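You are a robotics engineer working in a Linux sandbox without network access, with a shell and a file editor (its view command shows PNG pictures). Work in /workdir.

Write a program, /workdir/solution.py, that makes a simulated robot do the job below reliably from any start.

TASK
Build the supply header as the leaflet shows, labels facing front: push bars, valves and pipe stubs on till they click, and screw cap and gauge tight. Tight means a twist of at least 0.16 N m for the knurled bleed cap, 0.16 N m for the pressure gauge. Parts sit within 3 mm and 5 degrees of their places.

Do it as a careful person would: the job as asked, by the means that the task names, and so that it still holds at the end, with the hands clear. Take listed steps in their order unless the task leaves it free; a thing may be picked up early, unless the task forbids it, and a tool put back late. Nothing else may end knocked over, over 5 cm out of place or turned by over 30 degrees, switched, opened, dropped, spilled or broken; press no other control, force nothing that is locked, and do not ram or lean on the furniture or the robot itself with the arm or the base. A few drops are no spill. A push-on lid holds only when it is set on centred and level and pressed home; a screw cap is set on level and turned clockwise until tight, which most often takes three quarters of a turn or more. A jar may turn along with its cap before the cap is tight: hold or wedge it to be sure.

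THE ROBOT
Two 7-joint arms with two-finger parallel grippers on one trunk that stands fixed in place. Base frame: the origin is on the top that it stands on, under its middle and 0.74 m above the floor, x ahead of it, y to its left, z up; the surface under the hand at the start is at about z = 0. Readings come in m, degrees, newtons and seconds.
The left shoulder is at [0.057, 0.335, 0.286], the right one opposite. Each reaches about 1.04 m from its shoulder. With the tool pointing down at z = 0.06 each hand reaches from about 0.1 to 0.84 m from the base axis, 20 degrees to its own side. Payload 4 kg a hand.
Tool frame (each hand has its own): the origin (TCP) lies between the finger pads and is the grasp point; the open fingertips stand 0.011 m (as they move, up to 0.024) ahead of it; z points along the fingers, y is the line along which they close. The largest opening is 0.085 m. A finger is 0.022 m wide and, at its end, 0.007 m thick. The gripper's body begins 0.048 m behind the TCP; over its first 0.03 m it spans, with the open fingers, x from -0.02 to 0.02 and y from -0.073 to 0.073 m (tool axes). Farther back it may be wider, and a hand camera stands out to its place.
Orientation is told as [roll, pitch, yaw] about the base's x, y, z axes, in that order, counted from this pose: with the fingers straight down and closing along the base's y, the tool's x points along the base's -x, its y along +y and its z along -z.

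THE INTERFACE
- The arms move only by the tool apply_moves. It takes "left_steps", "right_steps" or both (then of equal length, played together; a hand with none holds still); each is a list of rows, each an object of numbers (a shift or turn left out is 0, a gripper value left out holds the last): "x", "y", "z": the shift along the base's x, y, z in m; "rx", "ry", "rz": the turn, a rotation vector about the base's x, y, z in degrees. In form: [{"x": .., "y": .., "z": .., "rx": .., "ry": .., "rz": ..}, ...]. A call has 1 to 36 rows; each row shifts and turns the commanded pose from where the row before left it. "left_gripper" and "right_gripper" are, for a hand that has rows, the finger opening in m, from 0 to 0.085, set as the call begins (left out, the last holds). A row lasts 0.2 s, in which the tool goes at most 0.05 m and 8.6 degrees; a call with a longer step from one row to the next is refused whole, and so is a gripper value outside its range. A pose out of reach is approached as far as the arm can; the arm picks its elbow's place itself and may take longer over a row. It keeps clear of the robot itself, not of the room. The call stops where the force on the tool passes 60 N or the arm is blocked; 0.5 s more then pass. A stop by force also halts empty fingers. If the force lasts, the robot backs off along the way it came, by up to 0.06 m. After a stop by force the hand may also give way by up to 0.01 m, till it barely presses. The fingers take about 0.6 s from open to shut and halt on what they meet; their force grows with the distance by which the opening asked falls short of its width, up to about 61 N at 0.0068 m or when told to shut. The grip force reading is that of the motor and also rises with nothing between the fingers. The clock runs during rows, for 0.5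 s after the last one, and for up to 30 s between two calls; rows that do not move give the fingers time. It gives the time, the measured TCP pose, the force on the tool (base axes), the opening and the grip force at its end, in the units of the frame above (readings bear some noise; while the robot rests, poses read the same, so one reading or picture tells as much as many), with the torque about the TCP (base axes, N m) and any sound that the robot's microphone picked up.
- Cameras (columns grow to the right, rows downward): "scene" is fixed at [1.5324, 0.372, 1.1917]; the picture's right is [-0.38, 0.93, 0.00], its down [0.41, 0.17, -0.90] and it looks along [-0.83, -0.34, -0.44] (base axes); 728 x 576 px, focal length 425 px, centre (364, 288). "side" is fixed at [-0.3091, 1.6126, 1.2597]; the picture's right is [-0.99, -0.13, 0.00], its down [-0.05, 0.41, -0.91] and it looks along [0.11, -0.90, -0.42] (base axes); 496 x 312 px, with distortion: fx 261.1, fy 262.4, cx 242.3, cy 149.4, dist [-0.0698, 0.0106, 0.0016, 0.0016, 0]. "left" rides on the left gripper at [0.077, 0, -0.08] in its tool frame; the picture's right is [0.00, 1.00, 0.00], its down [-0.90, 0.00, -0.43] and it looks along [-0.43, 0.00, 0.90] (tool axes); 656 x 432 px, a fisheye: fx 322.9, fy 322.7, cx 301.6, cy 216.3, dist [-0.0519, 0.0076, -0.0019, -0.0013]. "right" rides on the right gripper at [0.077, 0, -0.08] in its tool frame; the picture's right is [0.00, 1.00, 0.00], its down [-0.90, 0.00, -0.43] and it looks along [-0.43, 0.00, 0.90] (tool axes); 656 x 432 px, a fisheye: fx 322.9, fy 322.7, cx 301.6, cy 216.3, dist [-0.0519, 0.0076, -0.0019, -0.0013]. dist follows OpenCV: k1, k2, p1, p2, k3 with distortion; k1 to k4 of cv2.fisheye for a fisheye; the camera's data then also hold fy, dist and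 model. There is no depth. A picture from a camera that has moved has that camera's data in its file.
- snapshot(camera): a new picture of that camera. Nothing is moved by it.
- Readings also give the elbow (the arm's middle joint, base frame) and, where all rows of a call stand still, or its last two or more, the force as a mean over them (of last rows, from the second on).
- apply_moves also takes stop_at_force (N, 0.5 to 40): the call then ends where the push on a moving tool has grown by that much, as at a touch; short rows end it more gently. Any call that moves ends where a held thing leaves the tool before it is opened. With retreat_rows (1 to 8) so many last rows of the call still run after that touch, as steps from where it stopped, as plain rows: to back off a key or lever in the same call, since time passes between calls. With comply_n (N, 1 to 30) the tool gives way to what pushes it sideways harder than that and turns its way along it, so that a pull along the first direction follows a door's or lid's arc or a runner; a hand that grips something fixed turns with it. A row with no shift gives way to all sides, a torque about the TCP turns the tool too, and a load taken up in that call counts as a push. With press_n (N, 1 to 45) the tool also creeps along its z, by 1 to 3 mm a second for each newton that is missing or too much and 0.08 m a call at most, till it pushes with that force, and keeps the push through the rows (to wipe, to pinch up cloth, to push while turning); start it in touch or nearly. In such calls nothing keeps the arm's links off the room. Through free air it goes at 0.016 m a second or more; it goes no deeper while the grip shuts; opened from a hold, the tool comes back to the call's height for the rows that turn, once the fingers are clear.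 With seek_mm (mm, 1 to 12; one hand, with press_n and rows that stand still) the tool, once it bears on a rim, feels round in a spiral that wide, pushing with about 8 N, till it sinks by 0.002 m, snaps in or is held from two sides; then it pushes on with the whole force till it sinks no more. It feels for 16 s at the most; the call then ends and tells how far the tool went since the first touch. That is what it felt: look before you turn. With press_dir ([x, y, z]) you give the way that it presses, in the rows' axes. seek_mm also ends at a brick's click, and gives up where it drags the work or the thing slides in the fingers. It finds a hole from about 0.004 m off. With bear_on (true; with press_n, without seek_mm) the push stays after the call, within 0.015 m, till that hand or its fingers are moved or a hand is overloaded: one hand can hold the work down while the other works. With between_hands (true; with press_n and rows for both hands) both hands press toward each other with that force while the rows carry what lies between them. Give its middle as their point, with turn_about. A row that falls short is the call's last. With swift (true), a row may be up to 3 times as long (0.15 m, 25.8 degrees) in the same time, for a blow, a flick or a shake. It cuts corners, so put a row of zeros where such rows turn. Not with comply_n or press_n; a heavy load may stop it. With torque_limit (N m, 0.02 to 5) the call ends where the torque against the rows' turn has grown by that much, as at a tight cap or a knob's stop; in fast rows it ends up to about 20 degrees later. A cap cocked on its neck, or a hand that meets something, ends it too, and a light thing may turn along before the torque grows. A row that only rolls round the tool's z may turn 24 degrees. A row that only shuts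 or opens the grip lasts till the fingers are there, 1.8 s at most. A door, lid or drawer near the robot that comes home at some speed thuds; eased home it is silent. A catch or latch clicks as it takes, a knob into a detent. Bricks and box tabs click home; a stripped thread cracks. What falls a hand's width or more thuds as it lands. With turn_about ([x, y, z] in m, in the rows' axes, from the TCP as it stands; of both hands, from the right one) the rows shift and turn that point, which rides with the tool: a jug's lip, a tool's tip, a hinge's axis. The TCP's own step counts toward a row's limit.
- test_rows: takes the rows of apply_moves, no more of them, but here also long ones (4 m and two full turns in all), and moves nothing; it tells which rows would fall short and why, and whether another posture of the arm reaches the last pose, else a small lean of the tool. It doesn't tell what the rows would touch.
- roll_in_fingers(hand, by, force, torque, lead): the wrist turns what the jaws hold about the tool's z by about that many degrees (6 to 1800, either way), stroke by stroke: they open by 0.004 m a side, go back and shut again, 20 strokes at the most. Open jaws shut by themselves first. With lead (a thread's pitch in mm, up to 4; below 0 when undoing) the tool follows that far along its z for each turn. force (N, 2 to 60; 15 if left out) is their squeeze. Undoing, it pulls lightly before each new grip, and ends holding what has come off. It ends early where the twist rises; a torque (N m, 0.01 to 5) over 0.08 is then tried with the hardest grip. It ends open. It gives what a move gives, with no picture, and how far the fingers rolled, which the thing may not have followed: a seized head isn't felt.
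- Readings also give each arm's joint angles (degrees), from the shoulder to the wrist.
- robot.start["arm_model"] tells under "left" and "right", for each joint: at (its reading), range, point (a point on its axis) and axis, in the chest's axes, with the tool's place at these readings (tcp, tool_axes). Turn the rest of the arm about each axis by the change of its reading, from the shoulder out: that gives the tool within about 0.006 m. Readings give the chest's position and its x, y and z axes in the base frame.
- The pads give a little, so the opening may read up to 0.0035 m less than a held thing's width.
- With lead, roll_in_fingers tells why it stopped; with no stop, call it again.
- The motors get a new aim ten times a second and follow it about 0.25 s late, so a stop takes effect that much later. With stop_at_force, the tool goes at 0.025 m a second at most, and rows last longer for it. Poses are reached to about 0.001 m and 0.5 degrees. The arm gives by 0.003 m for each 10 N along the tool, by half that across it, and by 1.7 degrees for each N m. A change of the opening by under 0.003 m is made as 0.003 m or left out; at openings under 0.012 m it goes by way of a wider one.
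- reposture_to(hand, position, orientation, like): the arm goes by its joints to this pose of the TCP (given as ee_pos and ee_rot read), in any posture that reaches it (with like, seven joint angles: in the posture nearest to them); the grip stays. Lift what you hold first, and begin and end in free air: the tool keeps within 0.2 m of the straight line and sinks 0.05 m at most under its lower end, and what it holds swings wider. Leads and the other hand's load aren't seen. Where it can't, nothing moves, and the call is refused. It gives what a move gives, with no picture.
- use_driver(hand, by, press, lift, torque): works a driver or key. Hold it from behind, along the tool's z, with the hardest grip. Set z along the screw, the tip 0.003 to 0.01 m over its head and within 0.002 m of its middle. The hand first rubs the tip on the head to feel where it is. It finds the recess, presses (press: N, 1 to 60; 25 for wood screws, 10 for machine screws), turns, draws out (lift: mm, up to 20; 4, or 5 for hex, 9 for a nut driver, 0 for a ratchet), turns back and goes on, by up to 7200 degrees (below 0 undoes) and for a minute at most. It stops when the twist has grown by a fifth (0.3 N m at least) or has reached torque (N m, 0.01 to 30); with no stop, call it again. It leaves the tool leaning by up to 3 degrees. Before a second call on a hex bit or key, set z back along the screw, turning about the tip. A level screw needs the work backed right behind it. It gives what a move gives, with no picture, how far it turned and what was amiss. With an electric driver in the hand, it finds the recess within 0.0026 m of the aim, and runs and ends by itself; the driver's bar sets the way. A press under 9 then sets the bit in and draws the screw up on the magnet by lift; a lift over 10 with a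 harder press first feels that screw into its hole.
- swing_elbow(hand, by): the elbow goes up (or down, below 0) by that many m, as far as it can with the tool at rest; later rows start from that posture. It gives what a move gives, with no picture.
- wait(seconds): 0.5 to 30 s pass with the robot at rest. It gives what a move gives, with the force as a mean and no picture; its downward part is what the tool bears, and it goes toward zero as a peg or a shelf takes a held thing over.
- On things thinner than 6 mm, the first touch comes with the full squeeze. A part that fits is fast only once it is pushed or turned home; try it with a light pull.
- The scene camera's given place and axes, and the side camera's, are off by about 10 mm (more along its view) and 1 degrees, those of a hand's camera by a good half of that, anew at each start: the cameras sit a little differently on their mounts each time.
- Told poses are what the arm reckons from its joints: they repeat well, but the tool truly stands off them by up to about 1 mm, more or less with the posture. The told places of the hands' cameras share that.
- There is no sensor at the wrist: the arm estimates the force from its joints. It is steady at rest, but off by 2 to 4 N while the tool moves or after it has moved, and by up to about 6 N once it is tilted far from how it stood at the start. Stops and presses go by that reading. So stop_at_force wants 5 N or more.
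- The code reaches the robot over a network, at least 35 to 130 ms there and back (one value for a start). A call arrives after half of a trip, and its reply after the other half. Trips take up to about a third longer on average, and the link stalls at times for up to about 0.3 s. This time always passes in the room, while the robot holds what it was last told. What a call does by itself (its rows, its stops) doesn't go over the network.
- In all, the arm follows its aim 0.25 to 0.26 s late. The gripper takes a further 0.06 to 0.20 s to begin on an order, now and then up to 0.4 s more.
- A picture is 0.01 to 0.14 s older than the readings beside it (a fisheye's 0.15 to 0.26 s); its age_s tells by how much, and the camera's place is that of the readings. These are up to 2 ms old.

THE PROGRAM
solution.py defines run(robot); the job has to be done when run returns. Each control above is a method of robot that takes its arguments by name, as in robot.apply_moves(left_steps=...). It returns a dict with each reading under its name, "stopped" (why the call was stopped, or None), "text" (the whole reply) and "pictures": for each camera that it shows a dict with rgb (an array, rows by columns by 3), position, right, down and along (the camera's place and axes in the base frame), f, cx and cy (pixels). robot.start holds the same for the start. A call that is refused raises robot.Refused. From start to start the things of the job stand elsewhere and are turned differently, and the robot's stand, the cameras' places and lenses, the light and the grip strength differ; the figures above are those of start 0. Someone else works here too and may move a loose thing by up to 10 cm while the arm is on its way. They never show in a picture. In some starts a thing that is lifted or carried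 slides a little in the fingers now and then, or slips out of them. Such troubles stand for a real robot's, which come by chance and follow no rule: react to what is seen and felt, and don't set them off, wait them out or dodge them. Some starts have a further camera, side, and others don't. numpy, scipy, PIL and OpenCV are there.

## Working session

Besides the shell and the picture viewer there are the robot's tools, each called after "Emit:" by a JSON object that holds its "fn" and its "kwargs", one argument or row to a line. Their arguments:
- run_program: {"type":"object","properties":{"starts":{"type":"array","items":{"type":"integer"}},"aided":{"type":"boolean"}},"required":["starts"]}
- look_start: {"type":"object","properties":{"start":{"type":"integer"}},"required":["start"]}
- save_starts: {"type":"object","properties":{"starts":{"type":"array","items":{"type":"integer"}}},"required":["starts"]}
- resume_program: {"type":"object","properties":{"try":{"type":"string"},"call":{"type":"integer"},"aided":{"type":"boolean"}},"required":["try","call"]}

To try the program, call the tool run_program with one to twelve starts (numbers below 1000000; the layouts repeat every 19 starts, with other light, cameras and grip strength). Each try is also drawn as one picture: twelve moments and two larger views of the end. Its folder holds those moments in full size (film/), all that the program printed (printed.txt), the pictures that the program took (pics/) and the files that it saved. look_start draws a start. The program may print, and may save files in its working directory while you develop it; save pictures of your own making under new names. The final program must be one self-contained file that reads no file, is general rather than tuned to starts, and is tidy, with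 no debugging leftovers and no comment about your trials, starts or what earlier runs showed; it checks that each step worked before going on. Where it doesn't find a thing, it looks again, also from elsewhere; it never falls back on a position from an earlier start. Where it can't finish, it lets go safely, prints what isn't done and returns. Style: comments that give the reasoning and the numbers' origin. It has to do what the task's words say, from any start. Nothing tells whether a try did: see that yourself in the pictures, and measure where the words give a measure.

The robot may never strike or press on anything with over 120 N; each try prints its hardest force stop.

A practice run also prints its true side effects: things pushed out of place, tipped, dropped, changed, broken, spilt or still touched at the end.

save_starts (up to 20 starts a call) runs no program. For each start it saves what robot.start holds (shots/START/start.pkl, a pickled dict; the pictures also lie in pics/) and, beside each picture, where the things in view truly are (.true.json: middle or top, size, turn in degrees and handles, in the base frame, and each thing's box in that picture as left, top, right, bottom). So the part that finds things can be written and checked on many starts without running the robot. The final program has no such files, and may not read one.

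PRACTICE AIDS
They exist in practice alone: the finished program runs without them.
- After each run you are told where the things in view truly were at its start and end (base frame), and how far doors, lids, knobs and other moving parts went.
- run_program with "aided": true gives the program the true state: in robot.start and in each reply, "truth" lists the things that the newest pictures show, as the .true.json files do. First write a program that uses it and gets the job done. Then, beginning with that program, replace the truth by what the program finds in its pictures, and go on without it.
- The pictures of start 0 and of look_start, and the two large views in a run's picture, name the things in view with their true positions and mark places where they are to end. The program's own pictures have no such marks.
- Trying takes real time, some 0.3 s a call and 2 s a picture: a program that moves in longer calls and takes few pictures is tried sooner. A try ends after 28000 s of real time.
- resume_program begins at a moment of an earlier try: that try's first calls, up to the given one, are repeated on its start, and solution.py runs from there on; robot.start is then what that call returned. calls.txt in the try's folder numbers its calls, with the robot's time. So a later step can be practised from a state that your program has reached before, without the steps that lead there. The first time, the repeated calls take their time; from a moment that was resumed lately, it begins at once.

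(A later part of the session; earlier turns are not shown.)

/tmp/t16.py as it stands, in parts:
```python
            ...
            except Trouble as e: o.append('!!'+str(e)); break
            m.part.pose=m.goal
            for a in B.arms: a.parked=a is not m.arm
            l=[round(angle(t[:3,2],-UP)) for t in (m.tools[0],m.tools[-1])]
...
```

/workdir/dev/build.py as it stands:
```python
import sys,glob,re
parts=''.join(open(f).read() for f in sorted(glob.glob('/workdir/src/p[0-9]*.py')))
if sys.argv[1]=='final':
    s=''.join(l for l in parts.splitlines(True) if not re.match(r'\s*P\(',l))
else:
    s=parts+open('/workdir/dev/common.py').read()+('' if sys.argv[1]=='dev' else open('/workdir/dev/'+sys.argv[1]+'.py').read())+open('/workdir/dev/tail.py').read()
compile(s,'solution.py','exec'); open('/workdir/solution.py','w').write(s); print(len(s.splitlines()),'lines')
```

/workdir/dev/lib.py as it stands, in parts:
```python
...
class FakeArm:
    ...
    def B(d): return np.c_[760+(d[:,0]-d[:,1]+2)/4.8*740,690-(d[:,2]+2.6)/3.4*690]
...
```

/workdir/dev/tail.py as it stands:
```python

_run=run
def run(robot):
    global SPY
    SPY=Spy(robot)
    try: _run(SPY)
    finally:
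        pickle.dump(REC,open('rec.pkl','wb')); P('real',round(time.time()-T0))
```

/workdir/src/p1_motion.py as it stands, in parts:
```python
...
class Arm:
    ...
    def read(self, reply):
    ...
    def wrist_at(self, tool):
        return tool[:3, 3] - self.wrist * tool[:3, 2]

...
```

```bash
cd /workdir; export OMP_NUM_THREADS=1 OPENBLAS_NUM_THREADS=1; (python3 /tmp/t8.py runs/015_start125 runs/015_start126 runs/015_start127 & python3 /tmp/t8.py runs/015_start130 runs/015_start131; wait) 2>&1 | cut -c1-250
python3 - <<'E'
s=open('/tmp/t16.py').read()
s=s.replace("            m.part.pose=m.goal\n","""            other=B.arms[m.arm is B.arms[0]]
            for t in (m.tools[0],m.tools[-1]):
                d=min(np.linalg.norm((p-other.shoulder)[:2]) for p in (t[:3,3],m.arm.wrist_at(t)))
                if d<.2: o.append(f"NEAR{d:.2f}{(t[:2,3]*100).round().astype(int).tolist()}".replace(' ',''))
            m.part.pose=m.goal
""")
open('/tmp/t16.py','w').write(s)
E
(python3 /tmp/t16.py runs/013_start11[4-9] runs/013_start12[01] > /tmp/o1 & python3 /tmp/t16.py runs/013_start12[2-4] runs/015_start12[567] runs/015_start13[01] > /tmp/o2; wait) 2>&1; cat /tmp/o1 /tmp/o2
```

```text
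Traceback (most recent call last):
  File "/tmp/t8.py", line 18, in <module>
    acc=[(a[1],*a[3]) for a in L]; low={}
          ~^^^
IndexError: tuple index out of range
Traceback (most recent call last):
  File "/tmp/t8.py", line 18, in <module>
    acc=[(a[1],*a[3]) for a in L]; low={}
          ~^^^
IndexError: tuple index out of range
Traceback (most recent call last):
  File "/tmp/t16.py", line 6, in <module>
    B,V,T=loadbench(f); t0=time.time(); b=B.board.pose
          ~~~~~~~~~^^^
  File "<string>", line 86, in loadbench
  File "<string>", line 71, in loadany
FileNotFoundError: [Errno 2] No such file or directory: 'runs/015_start125/found.pkl'
114 0.3 20 bL2/15 NEAR0.16[22,30] bR1 NEAR0.20[22,22] gR0 cR1 vL3t17 vL2t21 vL2t17 sL1 sL1/10 sL2/20 vL6/15t33 vL6/15t33 vL21/15t27/15->[41,54,1] vL13/45t29/45->[41,54,3] vL2/15t22 NEAR0.17[22,27] sR1/10 NEAR0.16[22,33] sR1/10 NEAR0.17[22,38] sR2/20
115 0.4 6 bL2 NEAR0.17[22,40] bR3/15 NEAR0.17[22,32] gR1 cL2 vL2t17 vL3t17 vL1t17 sL1/10 sL2/10 sL2/20 vL6/15t33 vL3/15t22 vL3/15t22 NEAR0.17[22,37] sR2/10 NEAR0.17[13,18] NEAR0.17[22,43] sR3/20 sL4/30
116 0.4 9 bL12/0->[31,74,1] bL4/32/33=TIP>[30,76,3] bL1 NEAR0.16[22,40] bR2/15 NEAR0.16[22,32] gR1 cL2 vL2t17 vL2t17 vL1t17 sL1 sL1/10 sL1/10 vL6/15t38 vL2/15t22 vL2/15t22 sL1/10 sL2/20 sL2/20
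117 0.3 11 bL2/15 NEAR0.17[22,30] bR1 gR0 cR1 vL2t17 vL2t17 vL2t17 sL1 sL1 sL0 vL5/15t33 vL7/30t20 vL15/30t28/60->[43,48,3] vL2/15t22 NEAR0.18[22,27] sR1/10 NEAR0.17[22,33] sR1/10 sL2/10
118 0.3 5 bL3/15 NEAR0.17[22,30] bR1 gR1 cR1 vL2t21 vL2t21 vL3t21 sL1 sL2/10 sL3/20 vL6/15t33 vL3/15t22 vL3/15t22 NEAR0.18[22,27] sR1/10 NEAR0.17[9,17] NEAR0.17[22,33] sR1/10 sL2/10
119 0.4 6 bL2 NEAR0.17[22,40] bR2/15 NEAR0.17[22,32] gR1 cL2 vL2t21 vL2t17 vL1t17 sL1 sL1/10 sL1/10 vL6/15t33 vL2/15t22 vL5/15t33 sL1/10 sL1/10 sL2/20
120 0.1 22 bL9/0->[41,42,1] bL1/32/45=TIP>[43,45,3] bL0 bL1 gL1 cL1 vL3/15t18 vL10/30t31/30->[43,44,3] vL1t17 vL2t17 NEAR0.16[13,-19] sL1 sL1 sL0 NEAR0.16[22,30] vR6t33 vL3/15t22 vL7/30t34 sL0 sL0 NEAR0.16[8,-17] sL1
121 0.3 47 bL2/15 NEAR0.17[22,30] bR1 gR0 cR5 vL2t17 vL2t21 vL2t17 sL1 sL0 sL1/10 vL6/15t33 vL20t27/0->[25,58,1] vL13/45t29/45->[43,2,3] NEAR0.16[22,33] vR2t17 vL23/30t26/30->[43,48,1] vL13/45t29/45->[43,48,3] vL2/15t22 NEAR0.18[22,27] sR1/10 NEAR0.16[22,33] sR1/10 sL2/10
122 0.1 20 bL0 bL1 gL1 cL1 vL2t17 vL2t17 vL18t27/0->[37,38,1] vL12/45t29/45->[41,38,3] vL1t17 sL1 NEAR0.16[17,-21] sL1 sL0 vL7/15t33 vL3/15t22 NEAR0.11[13,26] vR4/15t22 NEAR0.18[11,-16] sL1 sL0 NEAR0.14[12,-21] sL1
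123 0.4 20 bL1 NEAR0.16[22,40] bR2/15 NEAR0.16[22,32] gR1 cL2 vL2t17 vL1t17 vL3t17 sL1 sL1 sL1/10 vL6/15t33 vL2/15t22 vL21/30t26/30->[19,62,1] vL13/45t29/45->[27,66,3] vL2/15t22 sL1/10 sL1/10 sL1/10
124 0.1 6 bL1 bL5/20/45=TIP>[40,-5,3] bL1 gR1 cR1 vL2t17 vL1t17 vL2t17 sL1 sL0 sL1 NEAR0.12[13,24] vR6/15t33 NEAR0.11[21,40] vR3/15t22 NEAR0.11[17,31] vR5t17 sL1 sL0 sL1
```

```bash
cd /workdir; python3 dev/build.py dev; python3 -m pyflakes solution.py 2>/dev/null | head
```

```text
1823 lines
```

Emit:
{"fn": "run_program", "kwargs": {
  "starts": [133,135,136,140,141,143,145,146,147,148,150,151],
  "aided": true
}}

```text
start 133: the program ran to its end; ended at 1357 s after 720 calls; force stops 0; side effects: none; picture: runs/016_start133/film.png
truly, at the start (base frame, m): hot header bar middle [0.414, 0.428, 0.025], turned -94.0 degrees; cold header bar middle [0.425, 0.166, 0.025], turned -81.0 degrees; knurled bleed cap middle [0.349, 0.123, 0.009], turned -80.0 degrees; pressure gauge middle [0.307, -0.03, 0.018], turned 30.0 degrees; red valve middle [0.345, 0.481, 0.027], turned -78.0 degrees; red valve middle [0.352, 0.55, 0.027], turned -85.0 degrees; red valve middle [0.328, 0.61, 0.027], turned -88.0 degrees; red pipe stub middle [0.146, 0.166, 0.041], turned -53.0 degrees; red pipe stub middle [0.176, 0.125, 0.041], turned -53.0 degrees; red pipe stub middle [0.206, 0.085, 0.041], turned -53.0 degrees; blue valve middle [0.141, 0.509, 0.027], turned -106.0 degrees; blue valve middle [0.232, 0.488, 0.027], turned -83.0 degrees; blue valve middle [0.13, 0.562, 0.012], turned -79.0 degrees; blue pipe stub middle [0.106, 0.136, 0.041], turned -53.0 degrees; blue pipe stub middle [0.136, 0.096, 0.041], turned -53.0 degrees; blue pipe stub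 middle [0.166, 0.055, 0.041], turned -53.0 degrees
truly, at the end (base frame, m): hot header bar middle [0.307, 0.3, 0.049], turned -90.0 degrees; cold header bar middle [0.223, 0.3, 0.049], turned -90.0 degrees; knurled bleed cap middle [0.307, 0.217, 0.064], turned -49.0 degrees; pressure gauge middle [0.223, 0.217, 0.073], turned 74.0 degrees; red valve middle [0.303, 0.385, 0.082], turned -90.0 degrees; red valve middle [0.303, 0.328, 0.082], turned -91.0 degrees; red valve middle [0.303, 0.271, 0.082], turned -89.0 degrees; red pipe stub middle [0.307, 0.386, 0.125], turned 96.0 degrees; red pipe stub middle [0.307, 0.328, 0.125], turned -84.0 degrees; red pipe stub middle [0.308, 0.271, 0.125], turned -142.0 degrees; blue valve middle [0.219, 0.328, 0.082], turned -86.0 degrees; blue valve middle [0.219, 0.271, 0.082], turned -89.0 degrees; blue valve middle [0.401, 0.008, 0.018], turned -88.0 degrees; blue pipe stub middle [0.106, 0.136, 0.041], turned -53.0 degrees; blue pipe stub middle [0.136, 0.096, 0.041], turned -53.0 degrees; blue pipe stub middle [0.166, 0.055, 0.041], turned -53.0 degrees
solution.py:175: RuntimeWarning: divide by zero encountered in scalar divide
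  joints = np.clip(joints + step * min(1, 0.3 / np.abs(step).max()), low, high)
Stopped: the blue valve is no longer where it was. Not fitted: blue valve, blue stub, blue stub, blue stub

start 135: the program ran to its end; ended at 1180 s after 580 calls; force stops 0; side effects: none; picture: runs/016_start135/film.png
truly, at the start (base frame, m): hot header bar middle [0.419, 0.54, 0.013], turned 89.0 degrees; cold header bar middle [0.412, 0.26, 0.025], turned -97.0 degrees; knurled bleed cap middle [0.316, 0.12, 0.009], turned -94.0 degrees; pressure gauge middle [0.407, 0.092, 0.018], turned -142.0 degrees; red valve middle [0.353, 0.585, 0.027], turned -89.0 degrees; red valve middle [0.313, 0.637, 0.027], turned -75.0 degrees; red valve middle [0.391, 0.694, 0.027], turned -78.0 degrees; red pipe stub middle [0.222, 0.21, 0.041], turned -100.0 degrees; red pipe stub middle [0.213, 0.161, 0.041], turned -100.0 degrees; red pipe stub middle [0.205, 0.112, 0.041], turned -100.0 degrees; blue valve middle [0.116, 0.578, 0.027], turned -112.0 degrees; blue valve middle [0.241, 0.627, 0.027], turned -69.0 degrees; blue valve middle [0.122, 0.681, 0.027], turned -79.0 degrees; blue pipe stub middle [0.173, 0.219, 0.041], turned -100.0 degrees; blue pipe stub middle [0.164, 0.17, 0.041], turned -100.0 degrees; blue pipe stub middle [0.156, 0.12, 0.041], turned -100.0 degrees
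truly, at the end (base frame, m): hot header bar middle [0.307, 0.4, 0.049], turned -90.0 degrees; cold header bar middle [0.223, 0.4, 0.049], turned -90.0 degrees; knurled bleed cap middle [0.307, 0.317, 0.064], turned 143.0 degrees; pressure gauge middle [0.223, 0.317, 0.073], turned -51.0 degrees; red valve middle [0.303, 0.429, 0.082], turned -94.0 degrees; red valve middle [0.303, 0.485, 0.082], turned -89.0 degrees; red valve middle [0.303, 0.371, 0.082], turned -89.0 degrees; red pipe stub middle [0.308, 0.486, 0.125], turned 39.0 degrees; red pipe stub middle [0.307, 0.429, 0.125], turned 71.0 degrees; red pipe stub middle [0.307, 0.371, 0.125], turned 127.0 degrees; blue valve middle [0.219, 0.371, 0.082], turned -90.0 degrees; blue valve middle [0.218, 0.485, 0.082], turned -89.0 degrees; blue valve middle [0.219, 0.428, 0.082], turned -91.0 degrees; blue pipe stub middle [0.223, 0.485, 0.125], turned 52.0 degrees; blue pipe stub middle [0.223, 0.429, 0.125], turned 95.0 degrees; blue pipe stub middle [0.224, 0.371, 0.125], turned 6.0 degrees

start 136: the program ran to its end; ended at 1459 s after 757 calls; force stops 0; side effects: none; picture: runs/016_start136/film.png
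truly, at the start (base frame, m): hot header bar middle [0.437, 0.448, 0.025], turned -100.0 degrees; cold header bar middle [0.442, 0.152, 0.025], turned -82.0 degrees; knurled bleed cap middle [0.338, 0.087, 0.009], turned -29.0 degrees; pressure gauge middle [0.327, -0.028, 0.018], turned -85.0 degrees; red valve middle [0.332, 0.506, 0.027], turned -63.0 degrees; red valve middle [0.321, 0.564, 0.027], turned -94.0 degrees; red valve middle [0.305, 0.614, 0.027], turned -94.0 degrees; red pipe stub middle [0.225, 0.059, 0.041], turned -116.0 degrees; red pipe stub middle [0.203, 0.014, 0.041], turned -116.0 degrees; red pipe stub middle [0.181, -0.031, 0.041], turned -116.0 degrees; blue valve middle [0.122, 0.479, 0.027], turned -84.0 degrees; blue valve middle [0.213, 0.532, 0.012], turned -167.0 degrees; blue valve middle [0.166, 0.61, 0.027], turned -102.0 degrees; blue pipe stub middle [0.18, 0.08, 0.041], turned -116.0 degrees; blue pipe stub middle [0.158, 0.035, 0.041], turned -116.0 degrees; blue pipe stub middle [0.136, -0.01, 0.041], turned -116.0 degrees
truly, at the end (base frame, m): hot header bar middle [0.307, 0.3, 0.049], turned -90.0 degrees; cold header bar middle [0.223, 0.3, 0.049], turned -90.0 degrees; knurled bleed cap middle [0.307, 0.217, 0.064], turned 48.0 degrees; pressure gauge middle [0.223, 0.217, 0.073], turned -24.0 degrees; red valve middle [0.302, 0.386, 0.082], turned -93.0 degrees; red valve middle [0.303, 0.271, 0.082], turned -90.0 degrees; red valve middle [0.303, 0.328, 0.082], turned -89.0 degrees; red pipe stub middle [0.307, 0.328, 0.125], turned 161.0 degrees; red pipe stub middle [0.307, 0.271, 0.125], turned 165.0 degrees; red pipe stub middle [0.306, 0.386, 0.125], turned 46.0 degrees; blue valve middle [0.219,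 0.271, 0.082], turned -88.0 degrees; blue valve middle [0.219, 0.328, 0.082], turned -90.0 degrees; blue valve middle [0.25, 0.233, 0.036], turned 1.0 degrees; blue pipe stub middle [0.179, 0.08, 0.041], turned -116.0 degrees; blue pipe stub middle [0.157, 0.035, 0.041], turned -116.0 degrees; blue pipe stub middle [0.135, -0.01, 0.041], turned -116.0 degrees
Stopped: no blue valve can be got to its seat. Not fitted: blue valve, blue stub, blue stub, blue stub

start 140: the program ran to its end; ended at 962 s after 478 calls; force stops 0; side effects: none; picture: runs/016_start140/film.png
truly, at the start (base frame, m): hot header bar middle [0.408, 0.437, 0.025], turned -84.0 degrees; cold header bar middle [0.44, 0.134, 0.025], turned -101.0 degrees; knurled bleed cap middle [0.302, 0.123, 0.009], turned -90.0 degrees; pressure gauge middle [0.352, 0.016, 0.018], turned 130.0 degrees; red valve middle [0.325, 0.501, 0.027], turned -103.0 degrees; red valve middle [0.304, 0.554, 0.027], turned -96.0 degrees; red valve middle [0.39, 0.589, 0.027], turned -95.0 degrees; red pipe stub middle [0.243, 0.102, 0.041], turned -89.0 degrees; red pipe stub middle [0.244, 0.052, 0.041], turned -89.0 degrees; red pipe stub middle [0.245, 0.002, 0.041], turned -89.0 degrees; blue valve middle [0.127, 0.467, 0.012], turned 19.0 degrees; blue valve middle [0.244, 0.534, 0.027], turned -98.0 degrees; blue valve middle [0.13, 0.589, 0.012], turned -168.0 degrees; blue pipe stub middle [0.193, 0.101, 0.041], turned -89.0 degrees; blue pipe stub middle [0.194, 0.051, 0.041], turned -89.0 degrees; blue pipe stub middle [0.195, 0.001, 0.041], turned -89.0 degrees
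truly, at the end (base frame, m): hot header bar middle [0.307, 0.3, 0.049], turned -90.0 degrees; cold header bar middle [0.223, 0.3, 0.049], turned -90.0 degrees; knurled bleed cap middle [0.307, 0.217, 0.064], turned -11.0 degrees; pressure gauge middle [0.223, 0.217, 0.073], turned -150.0 degrees; red valve middle [0.303, 0.328, 0.082], turned -91.0 degrees; red valve middle [0.302, 0.385, 0.082], turned -90.0 degrees; red valve middle [0.303, 0.271, 0.082], turned -89.0 degrees; red pipe stub middle [0.307, 0.385, 0.125], turned 44.0 degrees; red pipe stub middle [0.307, 0.328, 0.125], turned -152.0 degrees; red pipe stub middle [0.307, 0.271, 0.125], turned -178.0 degrees; blue valve middle [0.218, 0.385, 0.082], turned -91.0 degrees; blue valve middle [0.219, 0.271, 0.082], turned -90.0 degrees; blue valve middle [0.219, 0.329, 0.082], turned -90.0 degrees; blue pipe stub middle [0.223, 0.386, 0.125], turned 31.0 degrees; blue pipe stub middle [0.223, 0.33, 0.125], turned -69.0 degrees; blue pipe stub middle [0.223, 0.272, 0.125], turned -67.0 degrees

start 141: the program ran to its end; ended at 1028 s after 515 calls; force stops 0; side effects: none; picture: runs/016_start141/film.png
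truly, at the start (base frame, m): hot header bar middle [0.435, 0.235, 0.025], turned -79.0 degrees; cold header bar middle [0.444, -0.048, 0.025], turned -85.0 degrees; knurled bleed cap middle [0.371, -0.146, 0.009], turned -88.0 degrees; pressure gauge middle [0.295, -0.226, 0.018], turned -61.0 degrees; red valve middle [0.316, 0.308, 0.027], turned -99.0 degrees; red valve middle [0.335, 0.36, 0.027], turned -97.0 degrees; red valve middle [0.359, 0.424, 0.012], turned -71.0 degrees; red pipe stub middle [0.163, -0.107, 0.041], turned -89.0 degrees; red pipe stub middle [0.164, -0.157, 0.041], turned -89.0 degrees; red pipe stub middle [0.165, -0.207, 0.041], turned -89.0 degrees; blue valve middle [0.13, 0.261, 0.027], turned -87.0 degrees; blue valve middle [0.246, 0.354, 0.027], turned -105.0 degrees; blue valve middle [0.249, 0.408, 0.027], turned -92.0 degrees; blue pipe stub middle [0.113, -0.108, 0.041], turned -89.0 degrees; blue pipe stub middle [0.114, -0.158, 0.041], turned -89.0 degrees; blue pipe stub middle [0.115, -0.208, 0.041], turned -89.0 degrees
truly, at the end (base frame, m): hot header bar middle [0.307, 0.1, 0.049], turned -90.0 degrees; cold header bar middle [0.223, 0.1, 0.049], turned -90.0 degrees; knurled bleed cap middle [0.307, 0.017, 0.065], turned -166.0 degrees; pressure gauge middle [0.223, 0.017, 0.073], turned 88.0 degrees; red valve middle [0.303, 0.071, 0.082], turned -91.0 degrees; red valve middle [0.303, 0.128, 0.082], turned -90.0 degrees; red valve middle [0.302, 0.185, 0.082], turned -92.0 degrees; red pipe stub middle [0.307, 0.185, 0.125], turned 156.0 degrees; red pipe stub middle [0.307, 0.071, 0.125], turned -146.0 degrees; red pipe stub middle [0.307, 0.128, 0.125], turned 168.0 degrees; blue valve middle [0.218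, 0.185, 0.082], turned -89.0 degrees; blue valve middle [0.219, 0.128, 0.082], turned -90.0 degrees; blue valve middle [0.218, 0.071, 0.082], turned -90.0 degrees; blue pipe stub middle [0.223, 0.128, 0.125], turned -120.0 degrees; blue pipe stub middle [0.223, 0.071, 0.125], turned -136.0 degrees; blue pipe stub middle [0.223, 0.185, 0.125], turned 168.0 degrees

start 143: the program ran to its end; ended at 1164 s after 621 calls; force stops 0; side effects: none; picture: runs/016_start143/film.png
truly, at the start (base frame, m): hot header bar middle [0.459, 0.236, 0.025], turned -90.0 degrees; cold header bar middle [0.425, -0.046, 0.013], turned 100.0 degrees; knurled bleed cap middle [0.35, -0.12, 0.009], turned -90.0 degrees; pressure gauge middle [0.42, -0.241, 0.018], turned -78.0 degrees; red valve middle [0.318, 0.302, 0.027], turned -114.0 degrees; red valve middle [0.398, 0.345, 0.027], turned -91.0 degrees; red valve middle [0.341, 0.383, 0.027], turned -111.0 degrees; red pipe stub middle [0.263, -0.108, 0.041], turned -74.0 degrees; red pipe stub middle [0.278, -0.156, 0.041], turned -74.0 degrees; red pipe stub middle [0.292, -0.204, 0.041], turned -74.0 degrees; blue valve middle [0.125, 0.241, 0.027], turned -89.0 degrees; blue valve middle [0.161, 0.307, 0.027], turned -96.0 degrees; blue valve middle [0.203, 0.394, 0.027], turned -58.0 degrees; blue pipe stub middle [0.215, -0.122, 0.041], turned -74.0 degrees; blue pipe stub middle [0.23, -0.17, 0.041], turned -74.0 degrees; blue pipe stub middle [0.244, -0.218, 0.041], turned -74.0 degrees
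truly, at the end (base frame, m): hot header bar middle [0.307, 0.1, 0.049], turned -90.0 degrees; cold header bar middle [0.223, 0.1, 0.049], turned -90.0 degrees; knurled bleed cap middle [0.307, 0.017, 0.064], turned -11.0 degrees; pressure gauge middle [0.223, 0.017, 0.073], turned 42.0 degrees; red valve middle [0.303, 0.185, 0.082], turned -90.0 degrees; red valve middle [0.303, 0.071, 0.082], turned -90.0 degrees; red valve middle [0.303, 0.128, 0.082], turned -89.0 degrees; red pipe stub middle [0.307, 0.185, 0.125], turned 166.0 degrees; red pipe stub middle [0.307, 0.128, 0.125], turned -121.0 degrees; red pipe stub middle [0.307, 0.071, 0.125], turned -148.0 degrees; blue valve middle [0.218, 0.071, 0.082], turned -90.0 degrees; blue valve middle [0.219, 0.185, 0.082], turned -89.0 degrees; blue valve middle [0.219, 0.128, 0.082], turned -89.0 degrees; blue pipe stub middle [0.223, 0.128, 0.125], turned -128.0 degrees; blue pipe stub middle [0.223, 0.185, 0.125], turned -110.0 degrees; blue pipe stub middle [0.223, 0.071, 0.125], turned -139.0 degrees

start 145: the program ran to its end; ended at 912 s after 464 calls; force stops 0; side effects: none; picture: runs/016_start145/film.png
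truly, at the start (base frame, m): hot header bar middle [0.417, 0.409, 0.025], turned -108.0 degrees; cold header bar middle [0.428, 0.111, 0.025], turned -87.0 degrees; knurled bleed cap middle [0.296, 0.048, 0.009], turned -120.0 degrees; pressure gauge middle [0.328, -0.028, 0.018], turned -122.0 degrees; red valve middle [0.313, 0.472, 0.012], turned -151.0 degrees; red valve middle [0.29, 0.545, 0.027], turned -80.0 degrees; red valve middle [0.314, 0.604, 0.027], turned -114.0 degrees; red pipe stub middle [0.189, 0.084, 0.041], turned -94.0 degrees; red pipe stub middle [0.186, 0.034, 0.041], turned -94.0 degrees; red pipe stub middle [0.182, -0.016, 0.041], turned -94.0 degrees; blue valve middle [0.112, 0.464, 0.012], turned 6.0 degrees; blue valve middle [0.133, 0.558, 0.027], turned -82.0 degrees; blue valve middle [0.226, 0.536, 0.027], turned -118.0 degrees; blue pipe stub middle [0.139, 0.087, 0.041], turned -94.0 degrees; blue pipe stub middle [0.136, 0.038, 0.041], turned -94.0 degrees; blue pipe stub middle [0.132, -0.012, 0.041], turned -94.0 degrees
truly, at the end (base frame, m): hot header bar middle [0.307, 0.3, 0.049], turned -90.0 degrees; cold header bar middle [0.223, 0.3, 0.049], turned -90.0 degrees; knurled bleed cap middle [0.307, 0.217, 0.064], turned -48.0 degrees; pressure gauge middle [0.223, 0.217, 0.073], turned -75.0 degrees; red valve middle [0.302, 0.385, 0.082], turned -91.0 degrees; red valve middle [0.303, 0.328, 0.082], turned -90.0 degrees; red valve middle [0.303, 0.271, 0.082], turned -91.0 degrees; red pipe stub middle [0.307, 0.385, 0.125], turned 49.0 degrees; red pipe stub middle [0.307, 0.271, 0.125], turned -180.0 degrees; red pipe stub middle [0.307, 0.328, 0.125], turned 163.0 degrees; blue valve middle [0.219,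 0.385, 0.082], turned -90.0 degrees; blue valve middle [0.219, 0.329, 0.082], turned -91.0 degrees; blue valve middle [0.218, 0.271, 0.082], turned -91.0 degrees; blue pipe stub middle [0.223, 0.272, 0.125], turned -38.0 degrees; blue pipe stub middle [0.223, 0.33, 0.125], turned 75.0 degrees; blue pipe stub middle [0.223, 0.385, 0.125], turned -24.0 degrees

start 146: the program ran to its end; ended at 1186 s after 570 calls; force stops 0; side effects: none; picture: runs/016_start146/film.png
truly, at the start (base frame, m): hot header bar middle [0.417, 0.493, 0.025], turned -84.0 degrees; cold header bar middle [0.458, 0.173, 0.025], turned -87.0 degrees; knurled bleed cap middle [0.294, 0.097, 0.009], turned 50.0 degrees; pressure gauge middle [0.26, -0.017, 0.018], turned -79.0 degrees; red valve middle [0.341, 0.489, 0.027], turned -81.0 degrees; red valve middle [0.306, 0.565, 0.027], turned -74.0 degrees; red valve middle [0.331, 0.621, 0.027], turned -89.0 degrees; red pipe stub middle [0.152, 0.159, 0.041], turned -79.0 degrees; red pipe stub middle [0.162, 0.11, 0.041], turned -79.0 degrees; red pipe stub middle [0.171, 0.061, 0.041], turned -79.0 degrees; blue valve middle [0.144, 0.497, 0.027], turned -99.0 degrees; blue valve middle [0.128, 0.547, 0.027], turned -74.0 degrees; blue valve middle [0.21, 0.563, 0.012], turned -35.0 degrees; blue pipe stub middle [0.103, 0.149, 0.041], turned -79.0 degrees; blue pipe stub middle [0.113, 0.1, 0.041], turned -79.0 degrees; blue pipe stub middle [0.122, 0.051, 0.041], turned -79.0 degrees
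truly, at the end (base frame, m): hot header bar middle [0.307, 0.3, 0.049], turned -90.0 degrees; cold header bar middle [0.223, 0.3, 0.049], turned -90.0 degrees; knurled bleed cap middle [0.307, 0.217, 0.064], turned 122.0 degrees; pressure gauge middle [0.223, 0.217, 0.073], turned -18.0 degrees; red valve middle [0.302, 0.385, 0.082], turned -89.0 degrees; red valve middle [0.303, 0.271, 0.082], turned -90.0 degrees; red valve middle [0.302, 0.328, 0.082], turned -89.0 degrees; red pipe stub middle [0.307, 0.386, 0.125], turned 100.0 degrees; red pipe stub middle [0.307, 0.328, 0.125], turned -92.0 degrees; red pipe stub middle [0.307, 0.271, 0.125], turned -154.0 degrees; blue valve middle [0.218, 0.328, 0.082], turned -87.0 degrees; blue valve middle [0.219, 0.271, 0.082], turned -89.0 degrees; blue valve middle [0.219, 0.385, 0.082], turned -91.0 degrees; blue pipe stub middle [0.223, 0.329, 0.125], turned -64.0 degrees; blue pipe stub middle [0.223, 0.272, 0.125], turned -81.0 degrees; blue pipe stub middle [0.223, 0.385, 0.125], turned 14.0 degrees

start 147: the program ran to its end; ended at 1289 s after 638 calls; force stops 0; side effects: none; picture: runs/016_start147/film.png
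truly, at the start (base frame, m): hot header bar middle [0.417, 0.537, 0.025], turned -86.0 degrees; cold header bar middle [0.425, 0.272, 0.025], turned -84.0 degrees; knurled bleed cap middle [0.356, 0.178, 0.009], turned -89.0 degrees; pressure gauge middle [0.283, 0.18, 0.018], turned -162.0 degrees; red valve middle [0.288, 0.572, 0.012], turned -144.0 degrees; red valve middle [0.365, 0.692, 0.027], turned -108.0 degrees; red valve middle [0.295, 0.651, 0.027], turned -64.0 degrees; red pipe stub middle [0.178, 0.207, 0.041], turned -124.0 degrees; red pipe stub middle [0.151, 0.165, 0.041], turned -124.0 degrees; red pipe stub middle [0.123, 0.123, 0.041], turned -124.0 degrees; blue valve middle [0.145, 0.588, 0.027], turned -83.0 degrees; blue valve middle [0.238, 0.644, 0.027], turned -94.0 degrees; blue valve middle [0.111, 0.695, 0.027], turned -110.0 degrees; blue pipe stub middle [0.137, 0.234, 0.041], turned -124.0 degrees; blue pipe stub middle [0.109, 0.192, 0.041], turned -124.0 degrees; blue pipe stub middle [0.081, 0.151, 0.041], turned -124.0 degrees
truly, at the end (base frame, m): hot header bar middle [0.307, 0.4, 0.049], turned -90.0 degrees; cold header bar middle [0.223, 0.4, 0.049], turned -90.0 degrees; knurled bleed cap middle [0.307, 0.317, 0.064], turned 140.0 degrees; pressure gauge middle [0.223, 0.317, 0.073], turned -71.0 degrees; red valve middle [0.303, 0.485, 0.082], turned -89.0 degrees; red valve middle [0.302, 0.371, 0.082], turned -91.0 degrees; red valve middle [0.303, 0.428, 0.082], turned -89.0 degrees; red pipe stub middle [0.307, 0.428, 0.125], turned 27.0 degrees; red pipe stub middle [0.306, 0.372, 0.125], turned 16.0 degrees; red pipe stub middle [0.307, 0.485, 0.125], turned -164.0 degrees; blue valve middle [0.219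, 0.428, 0.082], turned -91.0 degrees; blue valve middle [0.219, 0.371, 0.082], turned -89.0 degrees; blue valve middle [0.218, 0.485, 0.082], turned -90.0 degrees; blue pipe stub middle [0.223, 0.485, 0.125], turned 25.0 degrees; blue pipe stub middle [0.223, 0.428, 0.125], turned -96.0 degrees; blue pipe stub middle [0.223, 0.372, 0.125], turned -94.0 degrees

start 148: the program ran to its end; ended at 1052 s after 490 calls; force stops 0; side effects: none; picture: runs/016_start148/film.png
truly, at the start (base frame, m): hot header bar middle [0.416, 0.161, 0.025], turned -74.0 degrees; cold header bar middle [0.427, -0.131, 0.025], turned -97.0 degrees; knurled bleed cap middle [0.367, -0.15, 0.009], turned -89.0 degrees; pressure gauge middle [0.378, -0.287, 0.018], turned -87.0 degrees; red valve middle [0.309, 0.219, 0.012], turned -121.0 degrees; red valve middle [0.332, 0.318, 0.027], turned -91.0 degrees; red valve middle [0.29, 0.369, 0.027], turned -87.0 degrees; red pipe stub middle [0.289, -0.134, 0.041], turned -89.0 degrees; red pipe stub middle [0.29, -0.184, 0.041], turned -89.0 degrees; red pipe stub middle [0.291, -0.234, 0.041], turned -89.0 degrees; blue valve middle [0.114, 0.242, 0.027], turned -54.0 degrees; blue valve middle [0.133, 0.178, 0.027], turned -119.0 degrees; blue valve middle [0.174, 0.33, 0.027], turned -71.0 degrees; blue pipe stub middle [0.239, -0.135, 0.041], turned -89.0 degrees; blue pipe stub middle [0.24, -0.185, 0.041], turned -89.0 degrees; blue pipe stub middle [0.241, -0.235, 0.041], turned -89.0 degrees
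truly, at the end (base frame, m): hot header bar middle [0.307, 0.05, 0.049], turned -90.0 degrees; cold header bar middle [0.223, 0.05, 0.049], turned -90.0 degrees; knurled bleed cap middle [0.307, -0.033, 0.065], turned 58.0 degrees; pressure gauge middle [0.223, -0.033, 0.073], turned 21.0 degrees; red valve middle [0.309, 0.219, 0.012], turned -121.0 degrees; red valve middle [0.303, 0.021, 0.082], turned -90.0 degrees; red valve middle [0.302, 0.078, 0.082], turned -90.0 degrees; red pipe stub middle [0.289, -0.134, 0.041], turned -89.0 degrees; red pipe stub middle [0.29, -0.184, 0.041], turned -89.0 degrees; red pipe stub middle [0.291, -0.234, 0.041], turned -89.0 degrees; blue valve middle [0.114, 0.242, 0.027], turned -54.0 degrees; blue valve middle [0.133, 0.178, 0.027], turned -119.0 degrees; blue valve middle [0.174, 0.33, 0.027], turned -71.0 degrees; blue pipe stub middle [0.239, -0.135, 0.041], turned -89.0 degrees; blue pipe stub middle [0.24, -0.185, 0.041], turned -89.0 degrees; blue pipe stub middle [0.241, -0.235, 0.041], turned -89.0 degrees
Stopped: no red valve can be got to its seat. Not fitted: red valve, red stub, red stub, red stub, blue valve, blue valve, blue valve, blue stub, blue stub, blue stub

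start 150: the program ran to its end; ended at 1054 s after 529 calls; force stops 0; side effects: none; picture: runs/016_start150/film.png
truly, at the start (base frame, m): hot header bar middle [0.44, 0.442, 0.025], turned -90.0 degrees; cold header bar middle [0.4, 0.19, 0.025], turned -88.0 degrees; knurled bleed cap middle [0.348, 0.066, 0.009], turned -84.0 degrees; pressure gauge middle [0.319, -0.008, 0.018], turned -111.0 degrees; red valve middle [0.375, 0.509, 0.012], turned -9.0 degrees; red valve middle [0.373, 0.584, 0.027], turned -123.0 degrees; red valve middle [0.3, 0.541, 0.027], turned -88.0 degrees; red pipe stub middle [0.252, 0.089, 0.041], turned -97.0 degrees; red pipe stub middle [0.247, 0.039, 0.041], turned -97.0 degrees; red pipe stub middle [0.241, -0.011, 0.041], turned -97.0 degrees; blue valve middle [0.103, 0.459, 0.027], turned -82.0 degrees; blue valve middle [0.242, 0.483, 0.027], turned -107.0 degrees; blue valve middle [0.152, 0.626, 0.012], turned 53.0 degrees; blue pipe stub middle [0.203, 0.094, 0.041], turned -97.0 degrees; blue pipe stub middle [0.197, 0.045, 0.041], turned -97.0 degrees; blue pipe stub middle [0.191, -0.005, 0.041], turned -97.0 degrees
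truly, at the end (base frame, m): hot header bar middle [0.307, 0.3, 0.049], turned -90.0 degrees; cold header bar middle [0.223, 0.3, 0.049], turned -90.0 degrees; knurled bleed cap middle [0.307, 0.217, 0.064], turned -7.0 degrees; pressure gauge middle [0.223, 0.217, 0.073], turned -20.0 degrees; red valve middle [0.303, 0.385, 0.082], turned -90.0 degrees; red valve middle [0.303, 0.328, 0.082], turned -90.0 degrees; red valve middle [0.303, 0.271, 0.082], turned -90.0 degrees; red pipe stub middle [0.308, 0.385, 0.125], turned 37.0 degrees; red pipe stub middle [0.307, 0.328, 0.125], turned -155.0 degrees; red pipe stub middle [0.307, 0.271, 0.125], turned 174.0 degrees; blue valve middle [0.219, 0.329, 0.082], turned -92.0 degrees; blue valve middle [0.219, 0.271, 0.082], turned -89.0 degrees; blue valve middle [0.219, 0.385, 0.082], turned -90.0 degrees; blue pipe stub middle [0.223, 0.385, 0.125], turned 25.0 degrees; blue pipe stub middle [0.223, 0.329, 0.125], turned -67.0 degrees; blue pipe stub middle [0.223, 0.272, 0.125], turned -68.0 degrees

start 151: the program ran to its end; ended at 862 s after 458 calls; force stops 0; side effects: none; picture: runs/016_start151/film.png
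truly, at the start (base frame, m): hot header bar middle [0.403, 0.598, 0.025], turned -74.0 degrees; cold header bar middle [0.424, 0.347, 0.025], turned -111.0 degrees; knurled bleed cap middle [0.317, 0.183, 0.009], turned -122.0 degrees; pressure gauge middle [0.408, 0.102, 0.018], turned -129.0 degrees; red valve middle [0.319, 0.576, 0.027], turned -95.0 degrees; red valve middle [0.312, 0.632, 0.027], turned -104.0 degrees; red valve middle [0.289, 0.688, 0.027], turned -68.0 degrees; red pipe stub middle [0.234, 0.166, 0.041], turned -116.0 degrees; red pipe stub middle [0.212, 0.122, 0.041], turned -116.0 degrees; red pipe stub middle [0.19, 0.077, 0.041], turned -116.0 degrees; blue valve middle [0.123, 0.516, 0.027], turned -61.0 degrees; blue valve middle [0.24, 0.59, 0.027], turned -89.0 degrees; blue valve middle [0.115, 0.589, 0.027], turned -57.0 degrees; blue pipe stub middle [0.189, 0.189, 0.041], turned -116.0 degrees; blue pipe stub middle [0.167, 0.144, 0.041], turned -116.0 degrees; blue pipe stub middle [0.145, 0.099, 0.041], turned -116.0 degrees
truly, at the end (base frame, m): hot header bar middle [0.307, 0.4, 0.049], turned -90.0 degrees; cold header bar middle [0.223, 0.4, 0.049], turned -90.0 degrees; knurled bleed cap middle [0.307, 0.317, 0.064], turned 87.0 degrees; pressure gauge middle [0.223, 0.317, 0.073], turned -37.0 degrees; red valve middle [0.303, 0.485, 0.082], turned -92.0 degrees; red valve middle [0.303, 0.371, 0.082], turned -90.0 degrees; red valve middle [0.303, 0.428, 0.082], turned -91.0 degrees; red pipe stub middle [0.307, 0.429, 0.125], turned 37.0 degrees; red pipe stub middle [0.307, 0.485, 0.125], turned 42.0 degrees; red pipe stub middle [0.307, 0.371, 0.125], turned 122.0 degrees; blue valve middle [0.218, 0.485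, 0.082], turned -90.0 degrees; blue valve middle [0.219, 0.371, 0.082], turned -86.0 degrees; blue valve middle [0.219, 0.428, 0.082], turned -90.0 degrees; blue pipe stub middle [0.223, 0.486, 0.125], turned 36.0 degrees; blue pipe stub middle [0.223, 0.429, 0.125], turned 51.0 degrees; blue pipe stub middle [0.223, 0.372, 0.125], turned 2.0 degrees
```

```bash
cd /workdir; for s in 133 135 136 140 141 143 145 146 147 148 150 151; do echo == $s $(tail -n1 runs/016_start$s/log.txt); grep -E "TROUBLE|SEEK|TOP|TWISTED|tour:|perched|survey" runs/016_start$s/log.txt | cut -c1-200; done
```

```text
== 133 1357.0 real 4676
  61.9 survey 17 [('blue valve', [0.131, 0.562, 0.012])]
 601.6 TROUBLE the blue valve is not down on its seat
 679.1   perched? blue valve 0.9 0.88
 679.1 survey 6 [('blue valve', [0.131, 0.562, 0.012])]
 715.5 TROUBLE right arm: no way to [0.224 0.328 0.18 ]
 773.2   perched? blue valve 0.85 0.9
 773.2 survey 6 [('blue valve', [0.131, 0.562, 0.012])]
 831.7   TOP False (-0.8 0.1 -0.3|0.4 0.4 0.2) [ -5.03 -13.22  36.94]
 909.6 TROUBLE left arm: stopped in row 19 (left hand): the held thing left the tool; the commanded pose is now the measured one
 987.6   perched? blue valve 0.09 0.28
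 987.6 survey 4 []
 987.6 TROUBLE no blue valve is to be seen
1080.1   perched? blue valve 0.11 0.39
1080.1 survey 5 [('blue valve', [0.405, 0.002, 0.012])]
1115.6 TROUBLE the blue valve is no longer where it was
1199.7   perched? blue valve 0.13 0.27
1199.7 survey 5 [('blue valve', [0.404, 0.003, 0.012])]
1235.6 TROUBLE the blue valve is no longer where it was
1304.4   perched? blue valve 0.1 0.4
1304.4 survey 5 [('blue valve', [0.406, 0.002, 0.012])]
1340.0 TROUBLE the blue valve is no longer where it was
== 135 1179.4 real 4279
  64.2 survey 17 [('red bar', [0.42, 0.541, 0.013])]
 117.0 TROUBLE the fingers met something on the way down to the blue bar
 186.0   perched? red bar 0.02 0.24
 186.0   perched? blue bar 0.06 0.28
 186.0 survey 17 [('red bar', [0.42, 0.541, 0.013])]
 393.1   SEEK (-1.3 -0.7 3.7|0.5 0.0 -2.5) [-0.47  1.57  6.8 ]
 526.8   SEEK (0.2 -1.2 5.3|0.1 -0.0 -0.4) [-0.69 -1.36  7.09]
 666.4   SEEK (-0.7 -1.4 6.3|0.4 0.0 -0.5) [-1.31 -1.07  6.11]
 756.0   SEEK (0.0 -0.3 0.7|-0.4 -0.1 0.2) [-0.59 -2.31  3.66]
 809.5   SEEK (-1.4 0.5 0.9|-0.7 -0.5 0.3) [-1.15 -2.05  6.63]
 843.8   SEEK (0.8 -0.7 3.2|-0.6 0.6 0.1) [-1.01 -1.81  3.55]
 881.4 TROUBLE the blue valve is not down on its seat
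 958.2   perched? blue valve 0.88 0.89
 958.2 survey 7 []
1007.8   TWISTED
1166.8   SEEK (-1.1 -0.9 1.5|-0.3 -0.2 0.2) [ 0.8  -1.55  5.09]
== 136 1459.2 real 5086
  61.3 survey 17 [('blue valve', [0.213, 0.532, 0.012])]
 180.3   SEEK (0.1 -1.0 4.6|0.3 -0.0 -0.1) [-1.67 -1.13  9.16]
 483.2   TWISTED
 586.5   SEEK (-0.5 1.9 -0.1|-0.9 -0.2 -1.4) [ 0.52 -0.95  6.27]
 601.6   TWISTED
 613.3   TWISTED
 640.2 TROUBLE left arm: a pose was out of reach
 738.5   perched? blue valve 0.09 0.26
 738.5 survey 7 [('blue valve', [0.213, 0.532, 0.012]), ('blue valve', [0.244, 0.237, 0.03])]
 803.1   TWISTED
 884.6 TROUBLE right arm: stopped in row 4 (right hand): the held thing left the tool; the commanded pose is now the measured one
 944.1   perched? blue valve 0.1 0.3
 944.1 survey 6 [('blue valve', [0.367, 0.108, 0.012]), ('blue valve', [0.246, 0.236, 0.03])]
1034.9   SEEK (0.5 -0.5 5.3|-0.1 -0.6 -0.0) [ 1.83 -2.65  6.61]
1042.0 TROUBLE no blue valve can be got to its seat
1121.9   perched? blue valve 0.05 0.26
1121.9 survey 5 [('blue valve', [0.245, 0.236, 0.031])]
1121.9 TROUBLE no blue valve can be got to its seat
1224.1   perched? blue valve 0.1 0.34
1224.1 survey 5 [('blue valve', [0.246, 0.236, 0.031])]
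1224.1 TROUBLE no blue valve can be got to its seat
1320.8   perched? blue valve 0.07 0.24
1320.8 survey 5 [('blue valve', [0.244, 0.236, 0.031])]
1320.8 TROUBLE no blue valve can be got to its seat
1422.9   perched? blue valve 0.09 0.33
1422.9 survey 5 [('blue valve', [0.246, 0.236, 0.031])]
1422.9 TROUBLE no blue valve can be got to its seat
== 140 962.2 real 3514
  61.6 survey 17 [('blue valve', [0.126, 0.468, 0.012]), ('blue valve', [0.13, 0.59, 0.012])]
 595.3   TWISTED
== 141 1027.5 real 3655
  68.2 survey 17 [('red valve', [0.358, 0.424, 0.012])]
 708.9   TWISTED
 860.0 TROUBLE left arm: no way to [ 0.115 -0.208  0.146]
 947.9   perched? blue stub 0.07 0.59
 947.9 survey 2 []
1013.0   TWISTED
== 143 1163.6 real 4052
  66.1 survey 17 [('blue bar', [0.425, -0.047, 0.013])]
 130.7 TROUBLE the fingers met something on the way down to the blue bar
 217.9   perched? blue bar 0.03 0.23
 217.9 survey 16 [('blue bar', [0.423, 0.022, 0.013])]
 460.2   SEEK (1.1 -0.9 5.4|0.8 0.6 0.8) [1.41 0.07 5.84]
 747.9 TROUBLE right arm: no way to [0.132 0.241 0.136]
 811.1   perched? blue valve 0.11 0.21
 811.1 survey 7 []
 850.2 TROUBLE right arm: no way to [0.205 0.392 0.136]
 933.0   perched? blue valve 0.04 0.29
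 933.0 survey 7 []
1030.7   TWISTED
== 145 911.9 real 3393
  64.5 survey 17 [('red valve', [0.312, 0.473, 0.012]), ('blue valve', [0.111, 0.464, 0.012])]
 183.7   SEEK (-0.7 -0.5 4.7|-0.3 -0.2 -0.0) [0.39 0.12 7.36]
 551.2   SEEK (1.2 0.2 0.0|-0.3 -0.5 0.2) [-2.57 -0.54  7.92]
 830.0   SEEK (0.6 -2.2 1.4|0.5 -0.0 -0.0) [-1.27 -2.09  4.81]
 845.9   TWISTED
 857.9   TWISTED
== 146 1185.5 real 4347
  62.9 survey 17 [('blue valve', [0.209, 0.563, 0.012])]
 386.0 TROUBLE the bleed cap is not down on its seat
 454.9   perched? bleed cap 0.74 0.93
 454.9 survey 14 [('blue valve', [0.209, 0.563, 0.012])]
 893.2   TWISTED
 905.0   TWISTED
 916.8   TWISTED
1110.4   TWISTED
1122.8   TWISTED
1134.4   TWISTED
== 147 1288.9 real 4549
  63.7 survey 17 [('red valve', [0.288, 0.571, 0.012])]
 102.6 TROUBLE the red bar is no longer where it was
 177.2   perched? red bar 0.03 0.25
 177.2   perched? blue bar 0.02 0.28
 177.2 survey 17 [('red valve', [0.288, 0.571, 0.012])]
 447.8   SEEK (-1.3 -0.8 5.1|-0.2 -0.1 0.3) [ 0.79 -0.6   7.89]
 695.6 TROUBLE left arm: stopped in row 15 (left hand): the held thing left the tool; the commanded pose is now the measured one
 768.7   perched? red stub 0.07 0.43
 768.7 survey 10 [('red stub', [0.36, 0.243, 0.008])]
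 838.3   SEEK (-3.5 1.3 1.2|-0.5 -1.4 0.1) [ 0.27 -1.43  6.66]
 961.5 TROUBLE left arm: stopped in row 9 (left hand): the held thing left the tool; the commanded pose is now the measured one
1032.9   perched? blue valve 0.18 0.32
1032.9 survey 7 []
== 148 1051.7 real 3532
  73.1 survey 17 [('red valve', [0.31, 0.22, 0.012])]
 176.6 TROUBLE right arm: stopped in row 2 (right hand): the held thing left the tool; the commanded pose is now the measured one
 274.1   perched? gauge 0.08 0.19
 274.1 survey 15 [('red valve', [0.31, 0.219, 0.012])]
 600.0 TROUBLE no red valve can be got to its seat
 684.5   perched? red valve 0.24 0.55
 684.5 survey 11 [('red valve', [0.31, 0.22, 0.012])]
 684.5 TROUBLE no red valve can be got to its seat
 804.5   perched? red valve 0.09 0.31
 804.5 survey 11 [('red valve', [0.31, 0.219, 0.012])]
 804.5 TROUBLE no red valve can be got to its seat
 907.5   perched? red valve 0.23 0.56
 907.5 survey 11 [('red valve', [0.31, 0.22, 0.012])]
 907.5 TROUBLE no red valve can be got to its seat
1012.7   perched? red valve 0.08 0.33
1012.7 survey 11 [('red valve', [0.31, 0.22, 0.012])]
1012.7 TROUBLE no red valve can be got to its seat
== 150 1053.8 real 3724
  64.1 survey 17 [('red valve', [0.375, 0.509, 0.012]), ('blue valve', [0.152, 0.626, 0.012])]
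 109.8 TROUBLE left arm: stopped in row 3 (left hand): the held thing left the tool; the commanded pose is now the measured one
 184.2   perched? red bar 0.01 0.22
 184.2   perched? blue bar 0.04 0.22
 184.2 survey 17 [('red bar', [0.484, 0.442, 0.013]), ('red valve', [0.375, 0.509, 0.012]), ('blue valve', [0.152, 0.626, 0.012])]
 861.9   SEEK (-3.2 -0.7 6.1|1.0 0.3 0.1) [-0.48 -1.06  4.82]
== 151 861.9 real 3309
  60.9 survey 17 []
 308.6   SEEK (0.8 -1.6 4.8|0.0 -0.3 -0.2) [-1.06  0.77  9.97]
 452.4   TWISTED
 539.1   SEEK (2.4 -2.3 0.3|0.4 0.4 -0.1) [-0.2  -1.23  6.94]
 607.9   SEEK (1.6 -2.1 0.6|-0.0 0.9 -0.1) [-1.75 -3.9   7.09]
 623.3   TWISTED
 667.5   TWISTED
 679.4   TWISTED
 691.5   TWISTED
 789.9   TWISTED
```

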